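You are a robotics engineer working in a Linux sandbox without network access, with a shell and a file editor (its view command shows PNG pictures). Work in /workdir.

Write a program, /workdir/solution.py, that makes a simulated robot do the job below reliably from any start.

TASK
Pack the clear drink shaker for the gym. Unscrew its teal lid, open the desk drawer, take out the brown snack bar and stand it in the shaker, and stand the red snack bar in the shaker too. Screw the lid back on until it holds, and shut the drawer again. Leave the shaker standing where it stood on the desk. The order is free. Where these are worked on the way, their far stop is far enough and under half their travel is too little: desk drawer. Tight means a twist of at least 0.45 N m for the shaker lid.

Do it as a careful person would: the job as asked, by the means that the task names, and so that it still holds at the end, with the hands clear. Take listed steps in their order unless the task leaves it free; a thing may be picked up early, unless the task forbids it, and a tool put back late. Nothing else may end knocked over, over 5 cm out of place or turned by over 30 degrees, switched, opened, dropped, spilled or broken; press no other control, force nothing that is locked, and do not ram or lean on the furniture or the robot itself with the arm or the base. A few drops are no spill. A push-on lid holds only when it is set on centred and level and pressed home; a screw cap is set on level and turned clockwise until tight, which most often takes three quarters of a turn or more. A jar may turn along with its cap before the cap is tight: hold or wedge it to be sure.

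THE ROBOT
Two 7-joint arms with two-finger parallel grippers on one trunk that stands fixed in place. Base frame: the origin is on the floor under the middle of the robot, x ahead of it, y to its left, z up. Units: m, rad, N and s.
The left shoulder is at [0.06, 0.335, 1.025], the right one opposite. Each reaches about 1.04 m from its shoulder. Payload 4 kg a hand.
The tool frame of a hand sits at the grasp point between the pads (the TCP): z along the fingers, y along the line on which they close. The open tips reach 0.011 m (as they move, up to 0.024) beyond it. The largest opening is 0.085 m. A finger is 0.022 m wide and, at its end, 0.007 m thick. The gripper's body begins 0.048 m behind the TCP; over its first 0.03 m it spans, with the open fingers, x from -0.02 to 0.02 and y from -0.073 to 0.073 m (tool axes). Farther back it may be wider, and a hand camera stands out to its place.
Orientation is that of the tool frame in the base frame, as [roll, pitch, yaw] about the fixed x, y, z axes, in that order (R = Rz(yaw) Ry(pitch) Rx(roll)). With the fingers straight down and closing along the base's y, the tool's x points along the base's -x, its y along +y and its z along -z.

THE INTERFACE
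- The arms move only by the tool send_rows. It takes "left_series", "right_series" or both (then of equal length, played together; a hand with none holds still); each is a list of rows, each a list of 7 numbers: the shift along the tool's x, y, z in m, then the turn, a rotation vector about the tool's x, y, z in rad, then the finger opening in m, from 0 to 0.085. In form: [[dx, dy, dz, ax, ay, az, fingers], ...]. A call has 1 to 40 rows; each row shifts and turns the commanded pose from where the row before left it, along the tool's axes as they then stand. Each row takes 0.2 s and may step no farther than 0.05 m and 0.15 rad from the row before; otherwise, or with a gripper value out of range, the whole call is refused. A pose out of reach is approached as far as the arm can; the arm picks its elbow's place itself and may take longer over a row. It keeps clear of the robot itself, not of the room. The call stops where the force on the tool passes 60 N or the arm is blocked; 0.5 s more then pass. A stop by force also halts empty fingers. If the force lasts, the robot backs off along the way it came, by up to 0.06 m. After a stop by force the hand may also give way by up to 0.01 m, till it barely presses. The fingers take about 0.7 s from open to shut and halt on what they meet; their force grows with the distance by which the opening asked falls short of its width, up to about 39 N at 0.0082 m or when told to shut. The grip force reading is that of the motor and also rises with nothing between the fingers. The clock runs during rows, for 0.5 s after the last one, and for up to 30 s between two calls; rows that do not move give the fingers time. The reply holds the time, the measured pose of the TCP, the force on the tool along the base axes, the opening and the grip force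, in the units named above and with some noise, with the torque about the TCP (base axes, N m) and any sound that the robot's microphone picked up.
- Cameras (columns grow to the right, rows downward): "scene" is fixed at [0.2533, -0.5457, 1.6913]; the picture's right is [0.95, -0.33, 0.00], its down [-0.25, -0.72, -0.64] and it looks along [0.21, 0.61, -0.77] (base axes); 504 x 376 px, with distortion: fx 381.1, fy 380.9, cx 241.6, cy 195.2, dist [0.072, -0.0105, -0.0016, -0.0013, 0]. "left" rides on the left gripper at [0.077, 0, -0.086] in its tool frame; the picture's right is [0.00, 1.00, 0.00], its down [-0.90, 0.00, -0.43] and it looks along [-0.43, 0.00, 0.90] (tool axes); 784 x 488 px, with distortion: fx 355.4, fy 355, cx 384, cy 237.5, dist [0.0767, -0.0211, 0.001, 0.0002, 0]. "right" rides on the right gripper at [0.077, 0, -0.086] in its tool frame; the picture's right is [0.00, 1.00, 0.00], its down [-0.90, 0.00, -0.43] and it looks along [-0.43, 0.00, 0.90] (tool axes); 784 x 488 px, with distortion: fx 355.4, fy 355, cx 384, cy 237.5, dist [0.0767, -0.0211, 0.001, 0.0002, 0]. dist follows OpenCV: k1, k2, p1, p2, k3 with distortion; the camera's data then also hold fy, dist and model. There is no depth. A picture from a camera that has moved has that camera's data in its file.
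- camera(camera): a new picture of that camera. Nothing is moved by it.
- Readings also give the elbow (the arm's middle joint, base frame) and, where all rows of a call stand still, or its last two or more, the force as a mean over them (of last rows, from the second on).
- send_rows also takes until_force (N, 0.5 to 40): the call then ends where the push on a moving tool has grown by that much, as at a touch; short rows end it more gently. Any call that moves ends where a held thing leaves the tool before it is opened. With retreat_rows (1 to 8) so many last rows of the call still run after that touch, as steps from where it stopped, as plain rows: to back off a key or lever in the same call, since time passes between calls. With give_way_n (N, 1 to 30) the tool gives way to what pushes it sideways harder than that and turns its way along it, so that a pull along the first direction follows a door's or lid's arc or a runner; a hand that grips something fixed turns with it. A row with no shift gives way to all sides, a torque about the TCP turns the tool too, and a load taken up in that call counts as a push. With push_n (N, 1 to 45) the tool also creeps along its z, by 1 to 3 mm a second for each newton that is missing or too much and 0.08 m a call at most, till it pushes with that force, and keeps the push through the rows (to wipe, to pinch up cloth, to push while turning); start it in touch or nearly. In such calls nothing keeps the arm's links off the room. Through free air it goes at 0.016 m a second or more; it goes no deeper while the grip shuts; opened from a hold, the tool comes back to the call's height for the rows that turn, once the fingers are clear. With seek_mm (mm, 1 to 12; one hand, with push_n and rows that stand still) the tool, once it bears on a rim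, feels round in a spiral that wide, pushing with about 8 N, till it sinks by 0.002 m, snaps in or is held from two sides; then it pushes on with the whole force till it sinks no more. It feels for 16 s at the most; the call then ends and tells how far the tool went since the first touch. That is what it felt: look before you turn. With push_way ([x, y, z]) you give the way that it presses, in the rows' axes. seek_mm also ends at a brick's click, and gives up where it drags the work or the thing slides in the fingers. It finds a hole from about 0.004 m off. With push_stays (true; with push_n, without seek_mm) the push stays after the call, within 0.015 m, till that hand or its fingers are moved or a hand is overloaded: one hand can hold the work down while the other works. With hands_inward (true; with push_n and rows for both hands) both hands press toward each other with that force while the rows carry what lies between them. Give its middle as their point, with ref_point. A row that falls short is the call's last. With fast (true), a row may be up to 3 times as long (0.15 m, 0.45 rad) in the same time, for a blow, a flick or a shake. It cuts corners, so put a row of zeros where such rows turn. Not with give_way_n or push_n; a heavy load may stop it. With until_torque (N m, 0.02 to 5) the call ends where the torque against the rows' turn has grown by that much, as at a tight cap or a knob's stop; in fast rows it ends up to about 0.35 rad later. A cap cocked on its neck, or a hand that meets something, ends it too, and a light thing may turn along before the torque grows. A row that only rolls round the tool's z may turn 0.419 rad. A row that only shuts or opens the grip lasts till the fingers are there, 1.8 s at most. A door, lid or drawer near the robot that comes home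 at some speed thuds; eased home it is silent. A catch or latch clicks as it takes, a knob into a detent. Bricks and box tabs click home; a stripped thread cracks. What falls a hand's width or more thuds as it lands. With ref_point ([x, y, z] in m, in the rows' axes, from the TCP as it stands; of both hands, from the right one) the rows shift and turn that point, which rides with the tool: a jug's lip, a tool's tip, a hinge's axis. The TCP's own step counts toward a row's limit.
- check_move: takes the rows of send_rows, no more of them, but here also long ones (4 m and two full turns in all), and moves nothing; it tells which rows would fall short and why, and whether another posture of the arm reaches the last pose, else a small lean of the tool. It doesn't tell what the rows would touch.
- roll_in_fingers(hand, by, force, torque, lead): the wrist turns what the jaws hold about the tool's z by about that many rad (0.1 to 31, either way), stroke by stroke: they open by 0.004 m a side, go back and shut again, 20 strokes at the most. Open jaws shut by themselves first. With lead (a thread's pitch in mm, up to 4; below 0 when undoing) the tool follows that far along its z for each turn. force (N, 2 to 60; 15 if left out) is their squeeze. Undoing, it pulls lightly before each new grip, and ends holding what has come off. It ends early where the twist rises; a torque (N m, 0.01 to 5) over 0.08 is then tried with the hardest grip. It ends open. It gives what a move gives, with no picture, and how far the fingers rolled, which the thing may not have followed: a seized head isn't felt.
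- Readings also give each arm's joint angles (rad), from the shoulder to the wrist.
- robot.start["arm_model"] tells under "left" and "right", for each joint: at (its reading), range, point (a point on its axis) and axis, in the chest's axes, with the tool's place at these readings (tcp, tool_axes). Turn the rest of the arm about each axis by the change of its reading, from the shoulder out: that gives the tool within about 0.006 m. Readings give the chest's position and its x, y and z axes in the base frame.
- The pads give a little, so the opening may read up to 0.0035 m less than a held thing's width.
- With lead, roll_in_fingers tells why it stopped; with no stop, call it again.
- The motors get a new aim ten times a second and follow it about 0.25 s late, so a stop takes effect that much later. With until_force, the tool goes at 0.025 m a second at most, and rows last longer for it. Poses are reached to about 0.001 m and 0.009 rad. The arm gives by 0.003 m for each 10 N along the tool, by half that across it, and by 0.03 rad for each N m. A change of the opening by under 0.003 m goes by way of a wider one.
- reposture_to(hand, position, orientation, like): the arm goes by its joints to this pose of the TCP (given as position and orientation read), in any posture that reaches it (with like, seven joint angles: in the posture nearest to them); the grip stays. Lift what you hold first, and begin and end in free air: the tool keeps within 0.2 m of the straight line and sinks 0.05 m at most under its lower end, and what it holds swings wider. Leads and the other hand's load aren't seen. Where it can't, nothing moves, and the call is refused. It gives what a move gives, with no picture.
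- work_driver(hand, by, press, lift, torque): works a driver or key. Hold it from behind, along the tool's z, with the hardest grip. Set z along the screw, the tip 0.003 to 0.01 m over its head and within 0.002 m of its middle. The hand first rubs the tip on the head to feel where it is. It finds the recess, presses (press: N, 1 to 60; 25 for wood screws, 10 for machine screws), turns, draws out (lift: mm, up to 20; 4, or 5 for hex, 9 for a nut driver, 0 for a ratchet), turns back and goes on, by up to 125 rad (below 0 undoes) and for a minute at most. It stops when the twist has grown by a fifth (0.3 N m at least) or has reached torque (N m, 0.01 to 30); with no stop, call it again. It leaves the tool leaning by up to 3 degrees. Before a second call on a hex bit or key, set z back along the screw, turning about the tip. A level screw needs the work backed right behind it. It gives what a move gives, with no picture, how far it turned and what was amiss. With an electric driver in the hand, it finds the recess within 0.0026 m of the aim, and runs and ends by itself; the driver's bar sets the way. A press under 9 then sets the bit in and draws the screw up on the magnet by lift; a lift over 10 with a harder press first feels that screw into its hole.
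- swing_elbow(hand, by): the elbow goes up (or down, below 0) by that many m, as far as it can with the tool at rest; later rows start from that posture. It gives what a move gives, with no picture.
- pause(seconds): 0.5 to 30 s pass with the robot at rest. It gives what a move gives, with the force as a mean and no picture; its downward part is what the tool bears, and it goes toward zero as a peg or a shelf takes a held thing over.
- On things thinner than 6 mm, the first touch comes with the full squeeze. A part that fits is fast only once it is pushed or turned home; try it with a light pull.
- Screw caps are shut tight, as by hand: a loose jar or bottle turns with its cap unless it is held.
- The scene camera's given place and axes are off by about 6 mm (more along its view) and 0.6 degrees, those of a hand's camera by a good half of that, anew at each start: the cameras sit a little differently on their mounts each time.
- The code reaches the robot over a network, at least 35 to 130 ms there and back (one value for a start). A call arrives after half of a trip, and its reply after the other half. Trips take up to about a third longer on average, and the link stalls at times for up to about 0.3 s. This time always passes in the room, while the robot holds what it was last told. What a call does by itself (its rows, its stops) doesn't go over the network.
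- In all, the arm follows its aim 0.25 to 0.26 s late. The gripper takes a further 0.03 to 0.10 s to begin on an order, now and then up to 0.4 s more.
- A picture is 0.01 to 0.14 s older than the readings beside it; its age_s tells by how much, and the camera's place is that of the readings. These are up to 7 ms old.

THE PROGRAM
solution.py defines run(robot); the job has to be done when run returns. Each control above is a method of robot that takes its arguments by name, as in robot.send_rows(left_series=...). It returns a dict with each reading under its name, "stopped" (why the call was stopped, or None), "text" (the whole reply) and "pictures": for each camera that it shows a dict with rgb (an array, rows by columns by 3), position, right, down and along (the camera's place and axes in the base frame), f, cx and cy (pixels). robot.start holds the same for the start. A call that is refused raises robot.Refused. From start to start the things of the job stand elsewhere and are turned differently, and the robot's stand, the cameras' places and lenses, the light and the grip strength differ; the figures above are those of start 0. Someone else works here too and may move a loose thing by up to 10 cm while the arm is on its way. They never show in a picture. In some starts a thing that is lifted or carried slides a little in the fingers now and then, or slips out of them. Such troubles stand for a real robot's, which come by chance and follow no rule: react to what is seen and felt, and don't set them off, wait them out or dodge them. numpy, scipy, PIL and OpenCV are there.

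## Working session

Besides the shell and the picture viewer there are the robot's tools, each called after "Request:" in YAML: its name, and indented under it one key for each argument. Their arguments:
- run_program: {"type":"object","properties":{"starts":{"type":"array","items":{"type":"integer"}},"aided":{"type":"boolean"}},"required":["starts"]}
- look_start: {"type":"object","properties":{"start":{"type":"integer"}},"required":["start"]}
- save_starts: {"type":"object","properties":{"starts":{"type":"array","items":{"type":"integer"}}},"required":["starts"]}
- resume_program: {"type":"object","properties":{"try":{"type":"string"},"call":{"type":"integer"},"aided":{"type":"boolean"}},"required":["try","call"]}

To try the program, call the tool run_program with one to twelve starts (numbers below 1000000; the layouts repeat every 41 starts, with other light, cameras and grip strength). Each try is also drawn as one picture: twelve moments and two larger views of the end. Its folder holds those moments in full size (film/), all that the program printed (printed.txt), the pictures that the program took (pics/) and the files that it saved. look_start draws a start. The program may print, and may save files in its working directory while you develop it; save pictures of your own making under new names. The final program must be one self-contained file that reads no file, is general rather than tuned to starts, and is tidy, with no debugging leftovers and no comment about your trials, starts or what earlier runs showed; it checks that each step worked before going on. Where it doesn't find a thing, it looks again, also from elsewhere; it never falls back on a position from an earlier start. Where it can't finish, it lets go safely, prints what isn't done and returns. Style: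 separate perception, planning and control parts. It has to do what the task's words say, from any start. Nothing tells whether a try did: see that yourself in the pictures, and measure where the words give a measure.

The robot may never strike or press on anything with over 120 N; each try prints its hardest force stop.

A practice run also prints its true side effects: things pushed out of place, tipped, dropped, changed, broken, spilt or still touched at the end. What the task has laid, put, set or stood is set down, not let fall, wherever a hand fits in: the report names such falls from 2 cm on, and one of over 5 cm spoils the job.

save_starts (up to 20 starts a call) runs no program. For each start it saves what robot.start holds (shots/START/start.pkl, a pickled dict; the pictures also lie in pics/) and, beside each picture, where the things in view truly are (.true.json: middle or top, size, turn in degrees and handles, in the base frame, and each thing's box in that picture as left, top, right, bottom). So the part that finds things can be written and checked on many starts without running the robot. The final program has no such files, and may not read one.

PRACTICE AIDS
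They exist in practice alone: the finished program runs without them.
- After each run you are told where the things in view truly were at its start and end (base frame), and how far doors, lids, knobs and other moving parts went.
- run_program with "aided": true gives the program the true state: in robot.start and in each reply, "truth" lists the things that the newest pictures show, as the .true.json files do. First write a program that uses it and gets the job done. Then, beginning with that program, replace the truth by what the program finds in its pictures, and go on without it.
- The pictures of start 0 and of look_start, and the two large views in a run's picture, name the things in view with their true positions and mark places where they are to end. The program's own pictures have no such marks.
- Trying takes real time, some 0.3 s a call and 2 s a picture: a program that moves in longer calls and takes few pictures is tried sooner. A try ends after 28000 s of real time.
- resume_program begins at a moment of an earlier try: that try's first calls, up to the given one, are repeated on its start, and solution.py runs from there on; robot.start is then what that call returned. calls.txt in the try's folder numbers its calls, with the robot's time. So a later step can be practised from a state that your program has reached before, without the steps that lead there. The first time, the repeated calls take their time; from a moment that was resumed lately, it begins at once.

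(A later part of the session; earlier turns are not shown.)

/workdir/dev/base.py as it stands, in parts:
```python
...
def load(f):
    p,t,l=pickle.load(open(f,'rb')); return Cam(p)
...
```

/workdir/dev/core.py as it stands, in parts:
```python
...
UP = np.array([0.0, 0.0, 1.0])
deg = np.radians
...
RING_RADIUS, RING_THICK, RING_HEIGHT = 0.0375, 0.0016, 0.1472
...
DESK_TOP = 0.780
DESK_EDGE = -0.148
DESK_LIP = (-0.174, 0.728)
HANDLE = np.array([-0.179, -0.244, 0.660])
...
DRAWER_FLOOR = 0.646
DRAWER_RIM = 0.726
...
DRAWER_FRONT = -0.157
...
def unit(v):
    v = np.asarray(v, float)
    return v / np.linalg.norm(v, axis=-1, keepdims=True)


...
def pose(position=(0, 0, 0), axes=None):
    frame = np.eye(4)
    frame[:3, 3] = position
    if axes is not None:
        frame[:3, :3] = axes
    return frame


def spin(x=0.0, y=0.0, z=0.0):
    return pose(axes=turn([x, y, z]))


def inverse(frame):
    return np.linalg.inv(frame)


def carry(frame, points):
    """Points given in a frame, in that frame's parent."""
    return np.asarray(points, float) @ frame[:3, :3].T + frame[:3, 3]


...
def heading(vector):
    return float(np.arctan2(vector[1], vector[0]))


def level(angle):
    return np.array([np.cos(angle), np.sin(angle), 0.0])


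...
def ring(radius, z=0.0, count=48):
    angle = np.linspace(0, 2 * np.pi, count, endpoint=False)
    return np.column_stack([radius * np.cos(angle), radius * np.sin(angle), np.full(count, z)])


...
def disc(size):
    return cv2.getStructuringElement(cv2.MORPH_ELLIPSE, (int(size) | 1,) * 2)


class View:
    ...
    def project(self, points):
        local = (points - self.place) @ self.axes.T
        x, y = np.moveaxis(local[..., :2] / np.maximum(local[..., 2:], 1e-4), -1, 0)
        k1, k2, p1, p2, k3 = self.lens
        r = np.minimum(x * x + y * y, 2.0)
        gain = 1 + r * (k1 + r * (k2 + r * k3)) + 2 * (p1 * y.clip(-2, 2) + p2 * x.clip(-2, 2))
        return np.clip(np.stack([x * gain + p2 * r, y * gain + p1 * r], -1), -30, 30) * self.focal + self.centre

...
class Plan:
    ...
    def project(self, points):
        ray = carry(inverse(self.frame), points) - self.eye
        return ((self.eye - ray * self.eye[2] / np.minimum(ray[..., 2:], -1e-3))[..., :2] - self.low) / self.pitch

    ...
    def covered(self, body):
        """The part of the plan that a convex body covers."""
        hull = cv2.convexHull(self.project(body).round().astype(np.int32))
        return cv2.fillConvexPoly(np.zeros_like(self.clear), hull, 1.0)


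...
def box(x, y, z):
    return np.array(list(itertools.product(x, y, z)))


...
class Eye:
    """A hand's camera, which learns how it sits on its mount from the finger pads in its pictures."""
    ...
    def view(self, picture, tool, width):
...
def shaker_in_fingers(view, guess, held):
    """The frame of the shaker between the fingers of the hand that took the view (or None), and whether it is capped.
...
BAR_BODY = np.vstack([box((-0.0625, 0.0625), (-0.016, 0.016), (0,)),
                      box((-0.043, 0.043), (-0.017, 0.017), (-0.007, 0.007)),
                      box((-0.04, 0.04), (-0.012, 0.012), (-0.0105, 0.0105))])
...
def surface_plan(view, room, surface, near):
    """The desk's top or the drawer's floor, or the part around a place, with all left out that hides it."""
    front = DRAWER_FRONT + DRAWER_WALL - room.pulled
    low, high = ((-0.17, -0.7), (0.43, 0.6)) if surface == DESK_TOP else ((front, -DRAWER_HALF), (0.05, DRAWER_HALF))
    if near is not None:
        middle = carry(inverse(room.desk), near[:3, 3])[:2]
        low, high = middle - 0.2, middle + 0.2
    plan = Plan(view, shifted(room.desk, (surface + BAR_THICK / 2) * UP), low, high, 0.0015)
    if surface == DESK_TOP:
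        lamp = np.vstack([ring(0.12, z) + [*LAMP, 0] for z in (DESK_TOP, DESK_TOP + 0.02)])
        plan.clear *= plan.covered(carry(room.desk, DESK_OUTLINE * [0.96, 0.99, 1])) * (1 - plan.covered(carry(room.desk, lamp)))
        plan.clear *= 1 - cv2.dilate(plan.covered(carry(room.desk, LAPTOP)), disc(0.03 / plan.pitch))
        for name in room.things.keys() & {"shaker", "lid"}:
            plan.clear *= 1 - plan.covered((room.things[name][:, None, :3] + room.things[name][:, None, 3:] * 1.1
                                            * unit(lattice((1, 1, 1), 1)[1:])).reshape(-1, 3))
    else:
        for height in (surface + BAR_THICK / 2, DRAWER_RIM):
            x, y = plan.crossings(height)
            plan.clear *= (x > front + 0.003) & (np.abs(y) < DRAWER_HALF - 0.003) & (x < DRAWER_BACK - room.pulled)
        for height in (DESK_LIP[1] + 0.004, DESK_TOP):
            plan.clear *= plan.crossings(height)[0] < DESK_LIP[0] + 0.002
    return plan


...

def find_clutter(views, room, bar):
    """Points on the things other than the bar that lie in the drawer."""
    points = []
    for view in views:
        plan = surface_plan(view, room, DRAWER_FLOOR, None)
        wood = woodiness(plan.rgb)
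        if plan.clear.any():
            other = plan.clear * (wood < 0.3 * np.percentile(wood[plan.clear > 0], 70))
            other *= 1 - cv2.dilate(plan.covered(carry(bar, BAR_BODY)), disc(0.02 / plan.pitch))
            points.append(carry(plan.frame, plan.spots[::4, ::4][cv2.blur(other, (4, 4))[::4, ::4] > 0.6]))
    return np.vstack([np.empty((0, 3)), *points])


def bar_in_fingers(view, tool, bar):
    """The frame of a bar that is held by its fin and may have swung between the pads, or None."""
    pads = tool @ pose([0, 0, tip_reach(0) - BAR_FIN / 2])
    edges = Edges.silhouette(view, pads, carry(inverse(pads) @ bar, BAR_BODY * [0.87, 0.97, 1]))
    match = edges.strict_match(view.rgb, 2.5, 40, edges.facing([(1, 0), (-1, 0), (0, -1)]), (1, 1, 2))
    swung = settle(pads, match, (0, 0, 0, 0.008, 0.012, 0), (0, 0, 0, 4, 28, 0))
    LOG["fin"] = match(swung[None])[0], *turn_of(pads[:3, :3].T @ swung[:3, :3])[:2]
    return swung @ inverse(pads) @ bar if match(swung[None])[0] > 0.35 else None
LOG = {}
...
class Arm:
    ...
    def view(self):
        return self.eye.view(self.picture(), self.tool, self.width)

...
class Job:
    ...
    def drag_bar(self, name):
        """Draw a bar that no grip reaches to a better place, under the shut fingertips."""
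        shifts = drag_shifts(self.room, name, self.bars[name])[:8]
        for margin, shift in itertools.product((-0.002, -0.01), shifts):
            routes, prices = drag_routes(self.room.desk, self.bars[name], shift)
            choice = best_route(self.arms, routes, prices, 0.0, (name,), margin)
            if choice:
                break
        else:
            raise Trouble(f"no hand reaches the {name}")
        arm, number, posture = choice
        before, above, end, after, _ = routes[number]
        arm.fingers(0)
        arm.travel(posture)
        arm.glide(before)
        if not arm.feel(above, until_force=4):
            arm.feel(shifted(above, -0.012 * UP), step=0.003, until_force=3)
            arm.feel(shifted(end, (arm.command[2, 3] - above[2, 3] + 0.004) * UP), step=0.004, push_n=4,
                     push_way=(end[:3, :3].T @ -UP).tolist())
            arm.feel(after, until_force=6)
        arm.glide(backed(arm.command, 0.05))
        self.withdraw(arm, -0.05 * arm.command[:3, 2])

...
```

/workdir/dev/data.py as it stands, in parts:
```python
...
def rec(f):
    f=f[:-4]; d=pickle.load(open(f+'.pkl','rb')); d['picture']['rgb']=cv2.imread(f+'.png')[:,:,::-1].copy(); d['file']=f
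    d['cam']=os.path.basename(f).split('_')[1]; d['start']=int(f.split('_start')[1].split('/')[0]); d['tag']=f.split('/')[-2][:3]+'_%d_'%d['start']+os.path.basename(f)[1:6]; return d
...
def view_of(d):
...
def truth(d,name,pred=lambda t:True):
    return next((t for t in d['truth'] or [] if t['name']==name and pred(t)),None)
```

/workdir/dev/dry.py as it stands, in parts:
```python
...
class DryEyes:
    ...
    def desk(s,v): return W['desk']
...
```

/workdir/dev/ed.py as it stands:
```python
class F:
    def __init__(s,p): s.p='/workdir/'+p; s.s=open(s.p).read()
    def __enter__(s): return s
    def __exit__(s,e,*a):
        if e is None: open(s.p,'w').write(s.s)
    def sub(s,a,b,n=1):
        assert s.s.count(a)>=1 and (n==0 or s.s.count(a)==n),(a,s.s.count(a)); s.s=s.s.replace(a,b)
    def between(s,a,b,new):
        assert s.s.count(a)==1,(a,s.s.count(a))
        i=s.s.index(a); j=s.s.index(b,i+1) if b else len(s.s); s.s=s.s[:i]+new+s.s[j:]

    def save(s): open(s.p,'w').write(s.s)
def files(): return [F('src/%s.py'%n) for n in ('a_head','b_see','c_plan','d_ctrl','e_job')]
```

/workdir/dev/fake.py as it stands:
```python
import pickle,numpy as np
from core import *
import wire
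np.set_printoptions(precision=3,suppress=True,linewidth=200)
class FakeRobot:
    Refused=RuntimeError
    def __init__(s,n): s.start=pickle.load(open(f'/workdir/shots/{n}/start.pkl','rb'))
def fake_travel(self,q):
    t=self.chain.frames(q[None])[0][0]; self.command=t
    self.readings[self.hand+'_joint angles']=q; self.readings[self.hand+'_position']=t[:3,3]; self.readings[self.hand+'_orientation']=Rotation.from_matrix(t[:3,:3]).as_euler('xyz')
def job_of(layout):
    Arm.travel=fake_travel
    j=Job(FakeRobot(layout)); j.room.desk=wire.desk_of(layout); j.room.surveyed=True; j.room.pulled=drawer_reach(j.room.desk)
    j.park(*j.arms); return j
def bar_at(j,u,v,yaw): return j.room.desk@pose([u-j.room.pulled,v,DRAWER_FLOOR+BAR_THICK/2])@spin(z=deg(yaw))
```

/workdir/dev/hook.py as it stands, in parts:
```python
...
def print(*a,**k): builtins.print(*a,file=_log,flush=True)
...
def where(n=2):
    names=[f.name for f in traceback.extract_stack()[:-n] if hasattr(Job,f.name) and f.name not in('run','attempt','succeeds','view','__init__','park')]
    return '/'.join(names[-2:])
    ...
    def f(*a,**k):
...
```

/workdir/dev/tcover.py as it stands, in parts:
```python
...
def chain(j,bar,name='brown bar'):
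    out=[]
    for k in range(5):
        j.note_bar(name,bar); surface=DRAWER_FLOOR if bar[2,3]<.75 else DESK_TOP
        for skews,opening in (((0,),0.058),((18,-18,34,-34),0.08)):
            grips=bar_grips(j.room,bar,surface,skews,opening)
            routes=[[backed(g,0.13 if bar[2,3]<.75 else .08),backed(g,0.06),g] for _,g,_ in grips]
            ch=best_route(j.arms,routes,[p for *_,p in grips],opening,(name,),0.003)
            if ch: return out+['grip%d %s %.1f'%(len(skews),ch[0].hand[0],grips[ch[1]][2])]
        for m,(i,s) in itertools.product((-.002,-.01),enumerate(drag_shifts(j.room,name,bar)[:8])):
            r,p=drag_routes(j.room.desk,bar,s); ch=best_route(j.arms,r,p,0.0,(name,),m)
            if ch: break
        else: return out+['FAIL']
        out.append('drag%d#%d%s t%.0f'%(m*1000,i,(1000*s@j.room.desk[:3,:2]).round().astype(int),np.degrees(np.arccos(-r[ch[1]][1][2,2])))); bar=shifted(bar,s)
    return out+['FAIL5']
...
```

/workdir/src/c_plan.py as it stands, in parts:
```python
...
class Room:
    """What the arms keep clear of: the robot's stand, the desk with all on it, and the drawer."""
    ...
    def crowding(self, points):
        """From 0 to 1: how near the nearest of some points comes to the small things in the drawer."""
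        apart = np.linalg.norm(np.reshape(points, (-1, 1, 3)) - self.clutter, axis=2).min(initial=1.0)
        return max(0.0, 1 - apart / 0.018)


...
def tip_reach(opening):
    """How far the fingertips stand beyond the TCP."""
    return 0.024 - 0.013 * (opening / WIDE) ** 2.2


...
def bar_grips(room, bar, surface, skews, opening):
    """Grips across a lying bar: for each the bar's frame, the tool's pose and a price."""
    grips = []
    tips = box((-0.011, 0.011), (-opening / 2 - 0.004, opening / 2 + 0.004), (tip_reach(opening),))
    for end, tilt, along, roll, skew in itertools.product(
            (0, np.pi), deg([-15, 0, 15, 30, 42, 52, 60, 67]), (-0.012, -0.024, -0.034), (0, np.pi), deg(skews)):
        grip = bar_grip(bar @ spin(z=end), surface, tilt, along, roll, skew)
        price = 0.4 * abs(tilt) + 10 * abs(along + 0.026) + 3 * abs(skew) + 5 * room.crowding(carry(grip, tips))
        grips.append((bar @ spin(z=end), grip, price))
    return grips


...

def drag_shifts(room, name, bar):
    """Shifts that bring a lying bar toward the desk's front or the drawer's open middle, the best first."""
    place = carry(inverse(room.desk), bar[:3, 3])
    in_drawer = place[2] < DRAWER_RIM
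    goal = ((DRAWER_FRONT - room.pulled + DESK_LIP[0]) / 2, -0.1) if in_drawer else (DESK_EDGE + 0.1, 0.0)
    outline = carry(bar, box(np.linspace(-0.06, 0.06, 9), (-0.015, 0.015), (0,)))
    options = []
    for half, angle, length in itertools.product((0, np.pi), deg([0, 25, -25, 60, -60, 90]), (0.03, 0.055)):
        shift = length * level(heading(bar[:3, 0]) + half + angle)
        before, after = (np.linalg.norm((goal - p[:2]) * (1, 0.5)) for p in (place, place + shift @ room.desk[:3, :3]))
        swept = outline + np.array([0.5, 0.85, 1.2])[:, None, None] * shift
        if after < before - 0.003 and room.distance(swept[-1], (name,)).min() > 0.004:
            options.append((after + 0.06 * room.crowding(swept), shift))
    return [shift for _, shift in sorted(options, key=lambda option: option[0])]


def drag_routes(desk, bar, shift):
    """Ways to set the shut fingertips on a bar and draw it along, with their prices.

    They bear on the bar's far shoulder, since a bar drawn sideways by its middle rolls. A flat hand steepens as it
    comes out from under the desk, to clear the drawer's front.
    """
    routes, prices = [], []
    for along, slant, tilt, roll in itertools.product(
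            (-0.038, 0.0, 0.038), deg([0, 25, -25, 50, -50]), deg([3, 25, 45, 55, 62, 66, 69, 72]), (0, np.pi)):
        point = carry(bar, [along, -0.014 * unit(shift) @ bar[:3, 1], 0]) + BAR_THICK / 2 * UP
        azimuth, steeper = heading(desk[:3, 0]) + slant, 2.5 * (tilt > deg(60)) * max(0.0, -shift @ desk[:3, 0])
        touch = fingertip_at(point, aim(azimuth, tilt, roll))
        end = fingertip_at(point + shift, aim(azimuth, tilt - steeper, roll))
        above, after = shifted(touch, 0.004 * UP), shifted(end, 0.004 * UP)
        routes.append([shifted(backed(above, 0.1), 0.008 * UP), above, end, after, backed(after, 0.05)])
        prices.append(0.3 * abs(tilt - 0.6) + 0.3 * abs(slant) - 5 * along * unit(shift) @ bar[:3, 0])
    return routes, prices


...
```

View /workdir/pics/m.png

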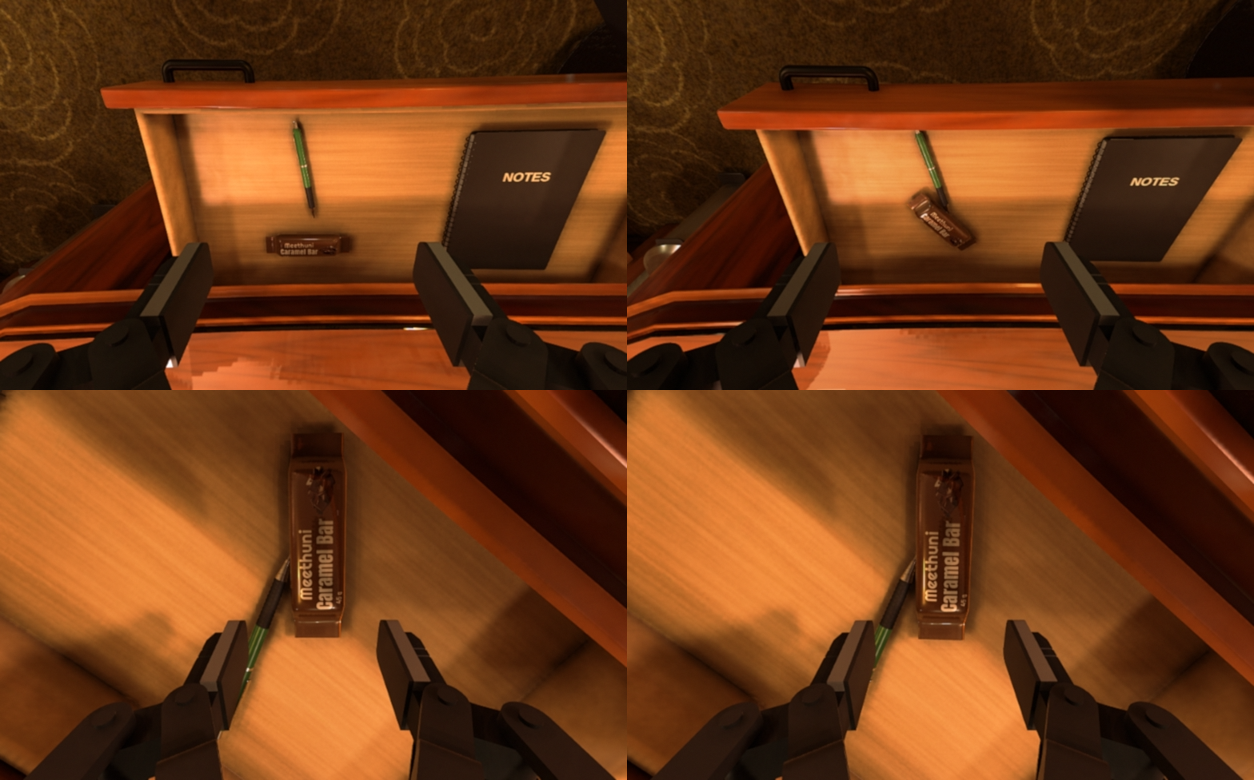

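```bash
cd /workdir/dev && cat data.py | head -30; cat > e27.py <<'EOF'
from fake import *
import glob,sys
ims=[]
for pat in sys.argv[1:]:
    r,n=pat.rsplit('_',1); f=glob.glob(f'../runs/{r}/v{n}*.pkl')[0]; p=pickle.load(open(f,'rb'))
    pic=dict(p['picture'],rgb=cv2.imread(f[:-3]+'png')[:,:,::-1]); v=Eye().view(pic,p['tool'],p['width'])
    room=Room(); room.desk=p['desk']; room.pulled=p['pulled']
    t=[t for t in p['truth'] if t['name']=='snack bar' and t['centre'][2]<.7][0]; bar=pose(t['centre'])@spin(z=deg(t['yaw']))
    P=find_clutter([v],room,bar); im=cv2.imread(f[:-3]+'png')
    for x in v.project(P): cv2.circle(im,tuple(x.round().astype(int).tolist()),1,(255,255,0),-1)
    ims.append(im[40:400,60:720]); print(len(P))
cv2.imwrite('../pics/m.png',np.vstack([np.hstack(ims[i:i+2]) for i in range(0,len(ims),2)]))
EOF
python e27.py 033_start20_060 033_start10_044 026_start30_197 026_start33_239
```

```text
import sys,pickle,glob,json,time,os; sys.path.insert(0,'/workdir/dev')
from core import *
np.set_printoptions(precision=4, suppress=True, linewidth=200)
def rec(f):
    f=f[:-4]; d=pickle.load(open(f+'.pkl','rb')); d['picture']['rgb']=cv2.imread(f+'.png')[:,:,::-1].copy(); d['file']=f
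    d['cam']=os.path.basename(f).split('_')[1]; d['start']=int(f.split('_start')[1].split('/')[0]); d['tag']=f.split('/')[-2][:3]+'_%d_'%d['start']+os.path.basename(f)[1:6]; return d
def files(pat,runs='0[1-9]*'): return sorted(glob.glob(f'/workdir/runs/{runs}_start*/v*{pat}.png'))
def start_of(k): return pickle.load(open(f'/workdir/shots/{k}/start.pkl','rb'))
def tool_of(r,h): return pose(r[h+'_position'],Rotation.from_euler('xyz',r[h+'_orientation']).as_matrix())
def save(ims,cols,out='m'):
    h=max(i.shape[0] for i in ims); w=max(i.shape[1] for i in ims); W=np.zeros((h*((len(ims)+cols-1)//cols),w*cols,3),np.uint8)
    for k,i in enumerate(ims):
        i=np.clip(i,0,255).astype(np.uint8); W[k//cols*h:k//cols*h+i.shape[0],k%cols*w:k%cols*w+i.shape[1]]=i if i.ndim==3 else i[...,None]
    cv2.imwrite(f'/workdir/pics/{out}.png',W[:,:,::-1])
_eyes={}
def view_of(d):
    if d['cam']=='scene': return View(d['picture'])
    key=(d['start'],d['cam'])
    if key not in _eyes:
        cache=f'/workdir/dev/cache/{key[0]}_{key[1]}.pkl'; e=Eye()
        if os.path.exists(cache): e.correction,e.match=pickle.load(open(cache,'rb'))
        else:
            for f in sorted(glob.glob(os.path.dirname(d['file'])+f'/v*_{d["cam"]}_*.png'))[:3]:
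                x=rec(f); e.view(x['picture'],x['tool'],x['width'])
            os.makedirs('/workdir/dev/cache',exist_ok=True); pickle.dump((e.correction,e.match),open(cache,'wb'))
        e.calibrate=lambda *a:None; _eyes[key]=e
    return _eyes[key].view(d['picture'],d['tool'],d['width'])
def truth(d,name,pred=lambda t:True):
    return next((t for t in d['truth'] or [] if t['name']==name and pred(t)),None)
381
143
16
319
```

View /workdir/pics/m.png

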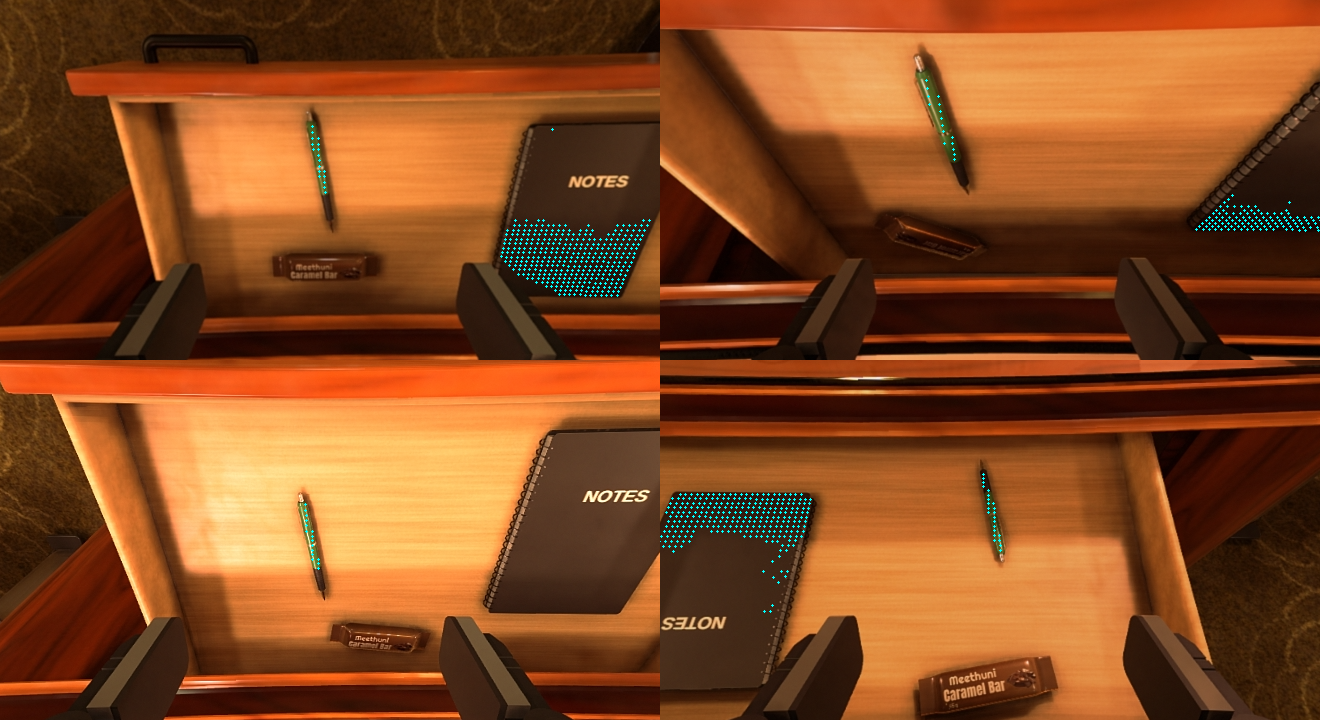

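```bash
cd /workdir/dev && cat > p33.py <<'EOF'
from ed import *
a,b,c,d,e=files()
b.between('def find_clutter(','def bar_in_fingers(','''def find_clutter(views, room, bar):
    """Points on the things other than the bar that lie in the drawer: thin dark ones, and dull ones of any size."""
    points = []
    for view in views:
        plan = surface_plan(view, room, DRAWER_FLOOR, None)
        red, _, blue = np.moveaxis(plan.rgb, -1, 0)
        light = np.log(np.where(plan.clear > 0, red, 0) + 10)
        thin = cv2.morphologyEx(light, cv2.MORPH_BLACKHAT, disc(0.02 / plan.pitch)) > 0.3
        dull = (red - blue < 0.42 * (red + blue)) & (red < 0.6 * red.max())
        other = plan.clear * (thin | dull) * (1 - cv2.dilate(plan.covered(carry(bar, BAR_BODY)), disc(0.02 / plan.pitch)))
        points.append(carry(plan.frame, plan.spots[::4, ::4][cv2.blur(other, (4, 4))[::4, ::4] > 0.5]))
    return np.vstack(points)


''')
a.sub("DESK_LIP = (-0.174, 0.728)","DESK_LIP = (-0.170, 0.730)")
b.sub('''(DESK_LIP[1] + 0.004, DESK_TOP):''','''(DESK_LIP[1] + 0.002, DESK_TOP):''')
b.sub('''< DESK_LIP[0] + 0.002''','''< DESK_LIP[0] - 0.002''')
e.sub("(-0.002, -0.01), shifts","(-0.001, -0.008), shifts")
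c.between('def drag_shifts(','def drag_routes(','''def drag_shifts(room, name, bar):
    """Shifts that bring a lying bar toward the desk's front or the drawer's open middle, the best first."""
    place = carry(inverse(room.desk), bar[:3, 3])
    goal = ((DRAWER_FRONT - room.pulled + DESK_LIP[0]) / 2, -0.1) if place[2] < DRAWER_RIM else (DESK_EDGE + 0.1, 0.0)
    onward = np.sign(goal[0] - place[0]) * room.desk[:3, 0]
    outline = carry(bar, box(np.linspace(-0.06, 0.06, 9), (-0.015, 0.015), (0,)))

    def prospect(shift):
        """How far the shifted bar is from the goal, and how crowded its further way."""
        distance = np.linalg.norm((goal - (place + shift @ room.desk[:3, :3])[:2]) * (1, 0.5))
        return distance + 0.04 * room.crowding([outline + shift + length * onward for length in (0.01, 0.03)])

    options = []
    for half, (angle, longest), share in itertools.product(
            (0, np.pi), ((0, 0.085), (25, 0.07), (-25, 0.07), (60, 0.055), (-60, 0.055), (90, 0.055)), (0.5, 1.0)):
        shift = share * longest * level(heading(bar[:3, 0]) + half + deg(angle))
        swept = np.array([outline + part * shift for part in (0.4, 0.8, 1.15)])
        if prospect(shift) < prospect(0 * shift) - 0.003 and room.distance(swept[-1], (name,)).min() > 0.004:
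            options.append((prospect(shift) + 0.08 * room.crowding(swept), shift))
    return [shift for _, shift in sorted(options, key=lambda option: option[0])]


''')
c.sub('''        prices.append(0.3 * abs(tilt - 0.6) + 0.3 * abs(slant) - 5 * along * unit(shift) @ bar[:3, 0])''','''        prices.append(0.3 * abs(tilt - 0.6) + 0.3 * abs(slant) + 20 * abs(along - 0.025 * unit(shift) @ bar[:3, 0]))''')
c.sub('''    tips = box((-0.011, 0.011), (-opening / 2 - 0.004, opening / 2 + 0.004), (tip_reach(opening),))
''','''    tips = box((-0.011, 0.011), (-opening / 2 - 0.004, -0.022, 0.022, opening / 2 + 0.004), (tip_reach(opening),))
''')
for f in (a,b,c,e): f.save()
EOF
python p33.py && cd .. && ./build x10 && cd dev && sed -i 's/(-.002,-.01)/(-.001,-.008)/' tcover.py && python e27.py 033_start20_060 033_start10_044 026_start30_197 026_start33_239 033_start10_050 033_start20_081; python tcover.py known
```

```text
104
123
501
69
23
67
30 (0.155, -0.052, 81) ['drag-1#0[-54   9] t66', 'grip4 r 2.2'] 6 s
30 (0.2, -0.098, 83) ['drag-8#0[-37 -59] t72', 'drag-1#0[-37 -59] t62', 'drag-1#0[-27   3] t45', 'grip4 l 2.2'] 22 s
10 (0.129, -0.188, -126) ['drag-8#3[-27   3] t69', 'drag-1#4[-22  16] t55', 'grip4 r 2.2'] 32 s
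33 (-0.1, -0.133, -80) ['drag-1#0[54 10] t3', 'grip1 r 0.1'] 10 s
20 (0.069, -0.134, 90) ['drag-1#0[ 0 85] t45', 'drag-1#0[-55   0] t45', 'grip4 l 1.3'] 12 s
20 (0.176, -0.145, 103) ['FAIL'] 22 s
39 (0.191, -0.216, 71) ['drag-1#6[-7 70] t72', 'drag-1#0[-54 -10] t69', 'drag-1#0[-49 -50] t45', 'grip4 r 2.0'] 24 s
34 (0.201, -0.189, 88) ['drag-8#0[-55   2] t72', 'drag-1#0[-49 -26] t62', 'grip4 l 2.2'] 26 s
```

View /workdir/pics/m.png

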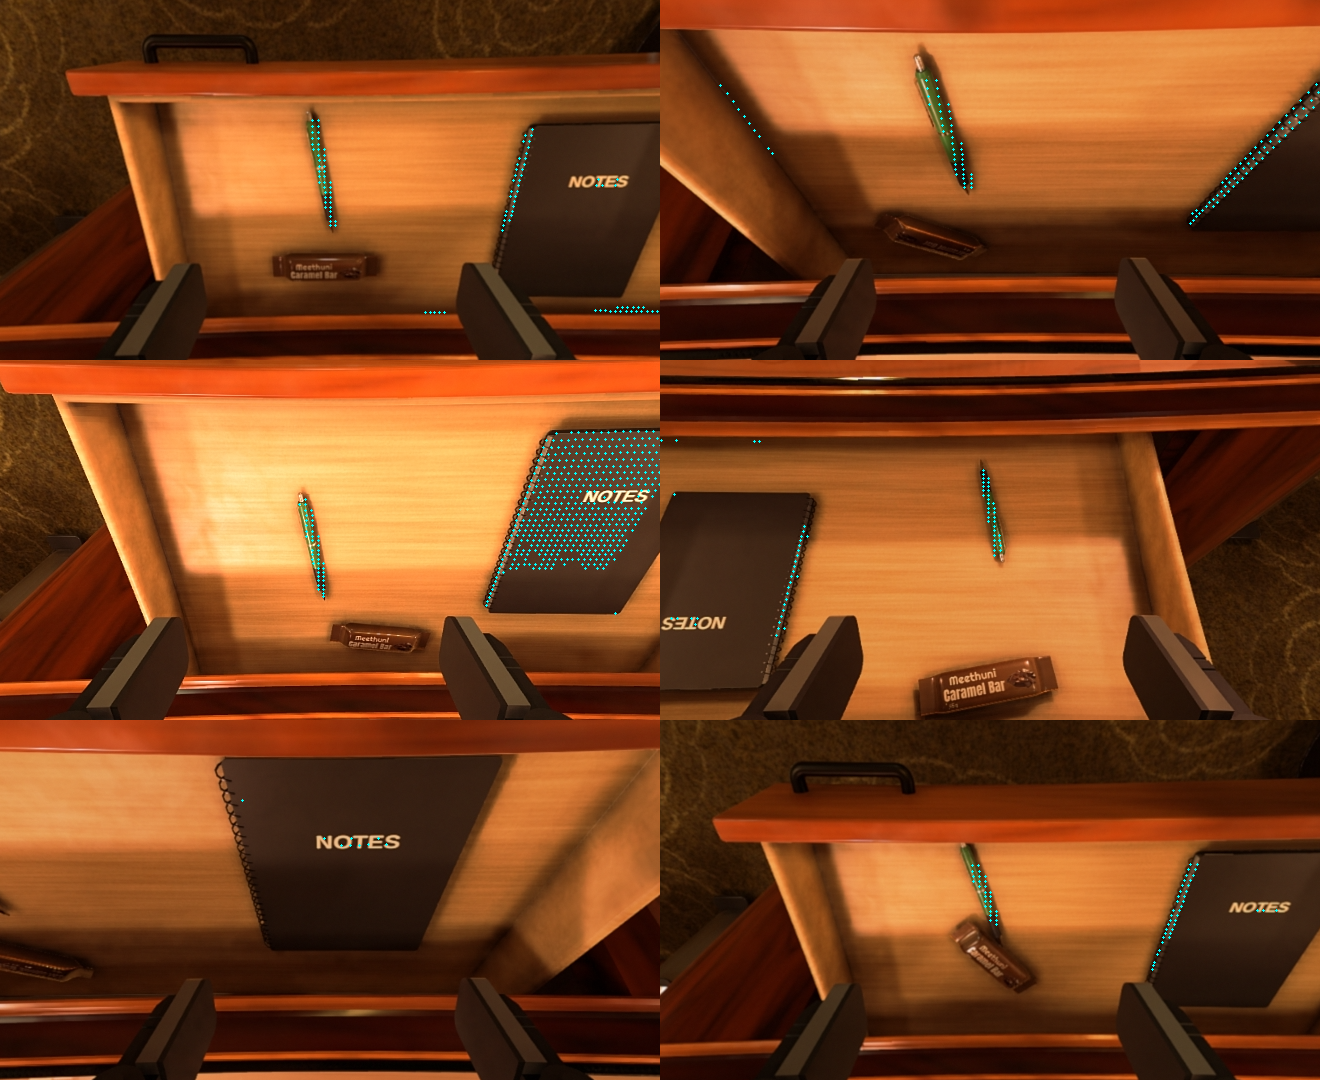

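```bash
cd /workdir/dev && cat > p34.py <<'EOF'
from ed import *
a,b,c,d,e=files()
b.between('def find_clutter(','def bar_in_fingers(','''def find_clutter(views, room, bar):
    """Points on the thin dark things that lie in the drawer beside the bar."""
    points = []
    for view in views:
        plan = surface_plan(view, room, DRAWER_FLOOR, None)
        size = disc(0.02 / plan.pitch)
        thin = cv2.morphologyEx(np.log(plan.rgb[..., 0] * plan.clear + 10), cv2.MORPH_BLACKHAT, size) > 0.3
        other = plan.clear * thin * (1 - cv2.dilate(plan.covered(carry(bar, BAR_BODY)), size))
        points.append(carry(plan.frame, plan.spots[::4, ::4][cv2.blur(other, (4, 4))[::4, ::4] > 0.5]))
    return np.vstack(points)


''')
b.save()
EOF
python p34.py && cd .. && ./build x10; grep -H -E 'shaker_in_fingers.*(ERR|None)' runs/02[4-6]*/log.txt | cut -c1-140; cat dev/e11.py
```

```text
runs/024_start23/log.txt:61   see shaker_in_fingers present/watch_shaker None [0.37 0.04] True
runs/024_start23/log.txt:70   see shaker_in_fingers return_shaker/watch_shaker None [0.36 0.05] True
runs/024_start23/log.txt:73   see shaker_in_fingers return_shaker/watch_shaker None [0.32 0.15] False
runs/024_start23/log.txt:76   see shaker_in_fingers return_shaker/watch_shaker None [0.46 0.16] True
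runs/024_start23/log.txt:79   see shaker_in_fingers return_shaker/watch_shaker None [0.5  0.16] True
runs/024_start23/log.txt:82   see shaker_in_fingers return_shaker/watch_shaker None [0.47 0.16] True
runs/024_start23/log.txt:85   see shaker_in_fingers return_shaker/watch_shaker (5.7 -0.7 2.8) ERR [1.   0.56] True
runs/026_start26/log.txt:162   see shaker_in_fingers present/watch_shaker (3.6 -9.9 -6.3) ERR [0.97 0.29] False
runs/026_start26/log.txt:165   see shaker_in_fingers return_shaker/watch_shaker (-2.7 -2.4 -6.5) ERR [1.   0.33] False
runs/026_start30/log.txt:340   see shaker_in_fingers present/watch_shaker (-0.6 -2.9 -8.0) ERR [1.   0.36] False
runs/026_start30/log.txt:344   see shaker_in_fingers return_shaker/watch_shaker (-1.1 -3.8 -10.1) ERR [1.   0.37] False
runs/026_start33/log.txt:93   see shaker_in_fingers return_shaker/watch_shaker (6.3 -0.3 7.2) ERR [0.87 0.3 ] False
runs/026_start33/log.txt:95   see shaker_in_fingers return_shaker/watch_shaker (7.1 -0.8 8.0) ERR [0.81 0.29] False
runs/026_start33/log.txt:97   see shaker_in_fingers return_shaker/watch_shaker (6.8 -0.3 7.0) ERR [0.9 0.3] False
from data import *
ims=[]
for tag in sys.argv[1:]:
    r,k,n=tag.split('_'); d=rec(glob.glob(f'/workdir/runs/{r}_start{k}/v{n}_*.png')[0]); v=view_of(d); t=truth(d,'drink shaker'); T=pose([*t['centre'][:2],.78])
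    F,cap=shaker_in_fingers(v,T,False); print(tag,LOG['held'],(F[:3,3]-T[:3,3])*1000)
    sc=2; im=cv2.resize(d['picture']['rgb'],None,fx=sc,fy=sc,interpolation=cv2.INTER_CUBIC)
    for X,col in ((T,(0,0,255)),(F,(255,0,255))):
        for p in v.project(carry(X,ring(RING_RADIUS,RING_HEIGHT-RING_THICK/2,120))): cv2.circle(im,tuple(((p+.5)*sc).astype(int)),1,col,-1)
    ims.append(im[60:320,280:1260])
save(ims,1)
```

```bash
cd /workdir/dev && cat > e28.py <<'EOF'
from data import *
ims=[]
for tag in sys.argv[1:]:
    r,k,n=tag.split('_'); d=rec(glob.glob(f'/workdir/runs/{r}_start{k}/v{n}_*.png')[0]); v=view_of(d); t=truth(d,'drink shaker')
    F,cap=shaker_in_fingers(v,d['tool']@d['held'],True); R=d['tool'][:3,:3]
    print(tag,np.round(LOG['held'],2),'true tilt',t['tilt'],'centre in tool',carry(inverse(d['tool']),t['centre'])*1000, None if F is None else ((carry(F,.084*UP)-t['centre'])@R*1000,np.degrees(np.arccos(F[2,2]))),d['width'])
    im=d['picture']['rgb'].copy()
    if F is not None:
        for p in v.project(carry(F,np.vstack([ring(RING_RADIUS,RING_HEIGHT-RING_THICK/2,60),ring(.041,.131,40),ring(.041,.0,40)]))): cv2.circle(im,tuple(p.round().astype(int).tolist()),1,(255,0,255),-1)
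    ims.append(im[:400,90:700])
save(ims,2)
EOF
python e28.py 026_33_093 026_33_089 026_30_340 026_30_344 026_26_162 026_26_165
```

```text
026_33_093 [0.86 0.29] true tilt 0 centre in tool [-39.9219   0.2945  -3.0535] (array([ 9.9973, -0.5308,  6.627 ]), np.float64(8.236964576803686)) 0.0798
026_33_089 [1.   0.77] true tilt 0 centre in tool [ 1.2714 -0.0913  1.2904] (array([ 0.8341, -0.6209,  0.2763]), np.float64(0.2646993506886874)) 0.0789
026_30_340 [1.   0.37] true tilt 0 centre in tool [-34.9802  -0.2453   6.7096] (array([-8.9161,  0.2399, -3.1758]), np.float64(7.2485597832494655)) 0.0794
026_30_344 [1.   0.36] true tilt 0 centre in tool [-35.1877  -0.061    6.5821] (array([-7.1026,  0.0901, -2.0524]), np.float64(5.67413035208683)) 0.0794
026_26_162 [0.96 0.28] true tilt 58 centre in tool [-35.0006   0.2321   6.1445] (array([-13.874 ,   0.2151,  -2.4928]), np.float64(57.966228551158906)) 0.0792
026_26_165 [0.99 0.35] true tilt 2 centre in tool [-35.1125  -0.1966   6.3825] (array([-6.9539,  0.2754, -2.6476]), np.float64(3.3458328677129607)) 0.0792
```

View /workdir/pics/m.png

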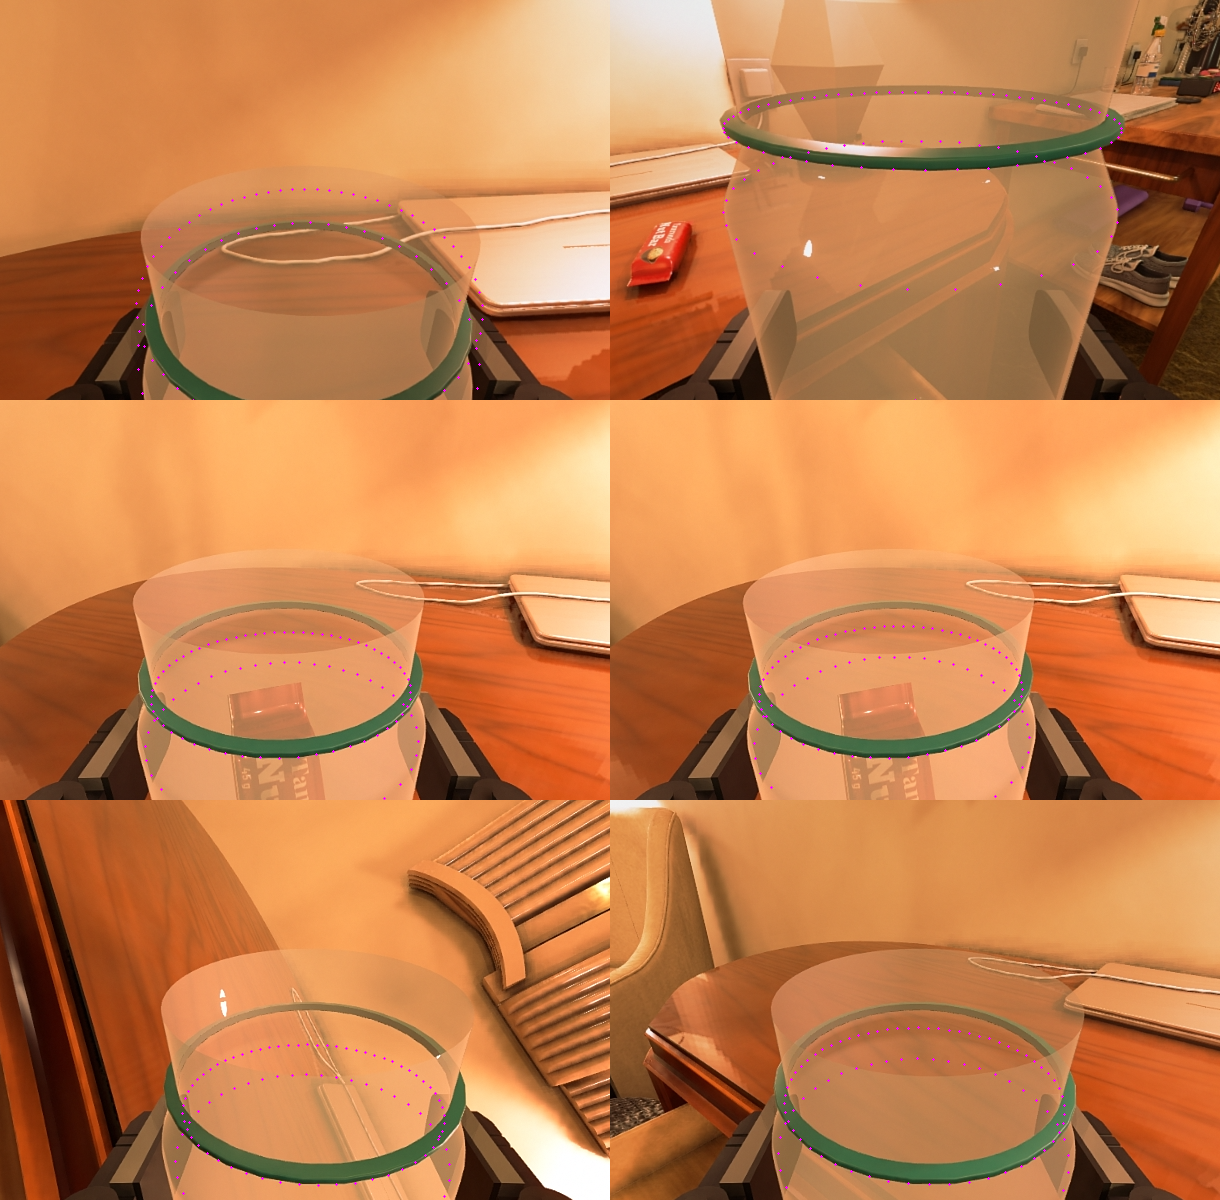

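```bash
cd /workdir && ./build && wc -l src/*.py && cat src/a_head.py
```

```text
   140 src/a_head.py
   542 src/b_see.py
   445 src/c_plan.py
   171 src/d_ctrl.py
   887 src/e_job.py
  2185 total
"""Pack two snack bars into a screw-top shaker with a two-armed robot.

Parts: geometry helpers, perception (pictures to places), planning (places to
arm postures and paths), control (paths to robot calls) and the job itself.
"""
import itertools

import cv2
import numpy as np
from scipy.spatial.transform import Rotation

HANDS = ("left", "right")
UP = np.array([0.0, 0.0, 1.0])
deg = np.radians

# The gripper (m).
WIDE = 0.085
CAMERA_PLACE, CAMERA_PITCH = (0.077, 0.0, -0.086), -0.445
PLATE = ((-0.12, -0.462, 0.69), (0.165, 0.462, 0.745))

# The things of the job (m).
SHAKER_RADIUS = 0.041
SHAKER_SHOULDER = 0.131
SHAKER_RIM = 0.168
SHAKER_WAIST = 0.075
LID_RADIUS = 0.0378
LID_HEIGHT = 0.020
LID_TOP = 0.171
RING_RADIUS, RING_THICK, RING_HEIGHT = 0.0375, 0.0016, 0.1472
BAR_LENGTH, BAR_WIDTH, BAR_THICK = 0.125, 0.034, 0.021
BAR_FIN = 0.018

# The desk, in its own frame: origin on the floor under the middle of the shut
# drawer, x into the desk, y to the left (m).
DESK_TOP = 0.780
DESK_EDGE = -0.148
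DESK_LIP = (-0.170, 0.730)
HANDLE = np.array([-0.179, -0.244, 0.660])
DRAWER_TRAVEL = 0.30
DRAWER_FLOOR = 0.646
DRAWER_RIM = 0.726
DRAWER_HALF = 0.30
DRAWER_FRONT = -0.157
DRAWER_BACK = 0.23
DRAWER_WALL = 0.025
LAMP = np.array([0.25, -0.51])
LAPTOP = np.array([(x, y, 0.795) for x, y in ((0.204, 0.013), (0.204, -0.324), (0.42, -0.324), (0.42, 0.013))])
DESK_OUTLINE = np.array([(x, y, DESK_TOP) for x, y in (
    (-0.161, 0.385), (-0.147, -0.464), (-0.113, -0.552), (-0.039, -0.652), (0.05, -0.684), (0.12, -0.688),
    (0.22, -0.676), (0.314, -0.624), (0.38, -0.532), (0.411, -0.399), (0.407, 0.32), (0.359, 0.456), (0.278, 0.56),
    (0.171, 0.603), (0.047, 0.599), (-0.048, 0.55), (-0.12, 0.46))])
FRONT_SLANT = deg(0.9)


class Trouble(Exception):
    """A step could not be done."""


# ================================================================ geometry

def unit(v):
    v = np.asarray(v, float)
    return v / np.linalg.norm(v, axis=-1, keepdims=True)


def turn(vector):
    return Rotation.from_rotvec(vector).as_matrix()


def turn_of(matrix):
    return Rotation.from_matrix(matrix).as_rotvec()


def pose(position=(0, 0, 0), axes=None):
    frame = np.eye(4)
    frame[:3, 3] = position
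    if axes is not None:
        frame[:3, :3] = axes
    return frame


def spin(x=0.0, y=0.0, z=0.0):
    return pose(axes=turn([x, y, z]))


def inverse(frame):
    return np.linalg.inv(frame)


def carry(frame, points):
    """Points given in a frame, in that frame's parent."""
    return np.asarray(points, float) @ frame[:3, :3].T + frame[:3, 3]


def shifted(frame, by):
    """The frame moved along the base axes."""
    return pose(frame[:3, 3] + by, frame[:3, :3])


def backed(frame, distance):
    """A tool pose drawn back along the fingers."""
    return frame @ pose([0, 0, -distance])


def heading(vector):
    return float(np.arctan2(vector[1], vector[0]))


def level(angle):
    return np.array([np.cos(angle), np.sin(angle), 0.0])


def wrap(angle, period=2 * np.pi):
    return (angle + period / 2) % period - period / 2


def aim(azimuth, tilt, roll=0.0):
    """Tool axes with the fingers tilted from straight down toward an azimuth; at roll 0 the camera is on top."""
    z = np.sin(tilt) * level(azimuth) - np.cos(tilt) * UP
    y = level(azimuth - np.pi / 2)
    return np.column_stack([np.cross(y, z), y, z]) @ turn([0, 0, roll])


def gap(a, b):
    """Distance and angle between two frames."""
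    return np.linalg.norm(a[:3, 3] - b[:3, 3]), np.linalg.norm(turn_of(a[:3, :3].T @ b[:3, :3]))


def blend(a, b, share):
    """The frames that lie a share of the way from a to b; also for stacks of frames."""
    swing = turn_of(np.swapaxes(a[..., :3, :3], -1, -2) @ b[..., :3, :3])
    out = a + share * (b - a)
    out[..., :3, :3] = a[..., :3, :3] @ turn(share * swing)
    return out


def ring(radius, z=0.0, count=48):
    angle = np.linspace(0, 2 * np.pi, count, endpoint=False)
    return np.column_stack([radius * np.cos(angle), radius * np.sin(angle), np.full(count, z)])
```

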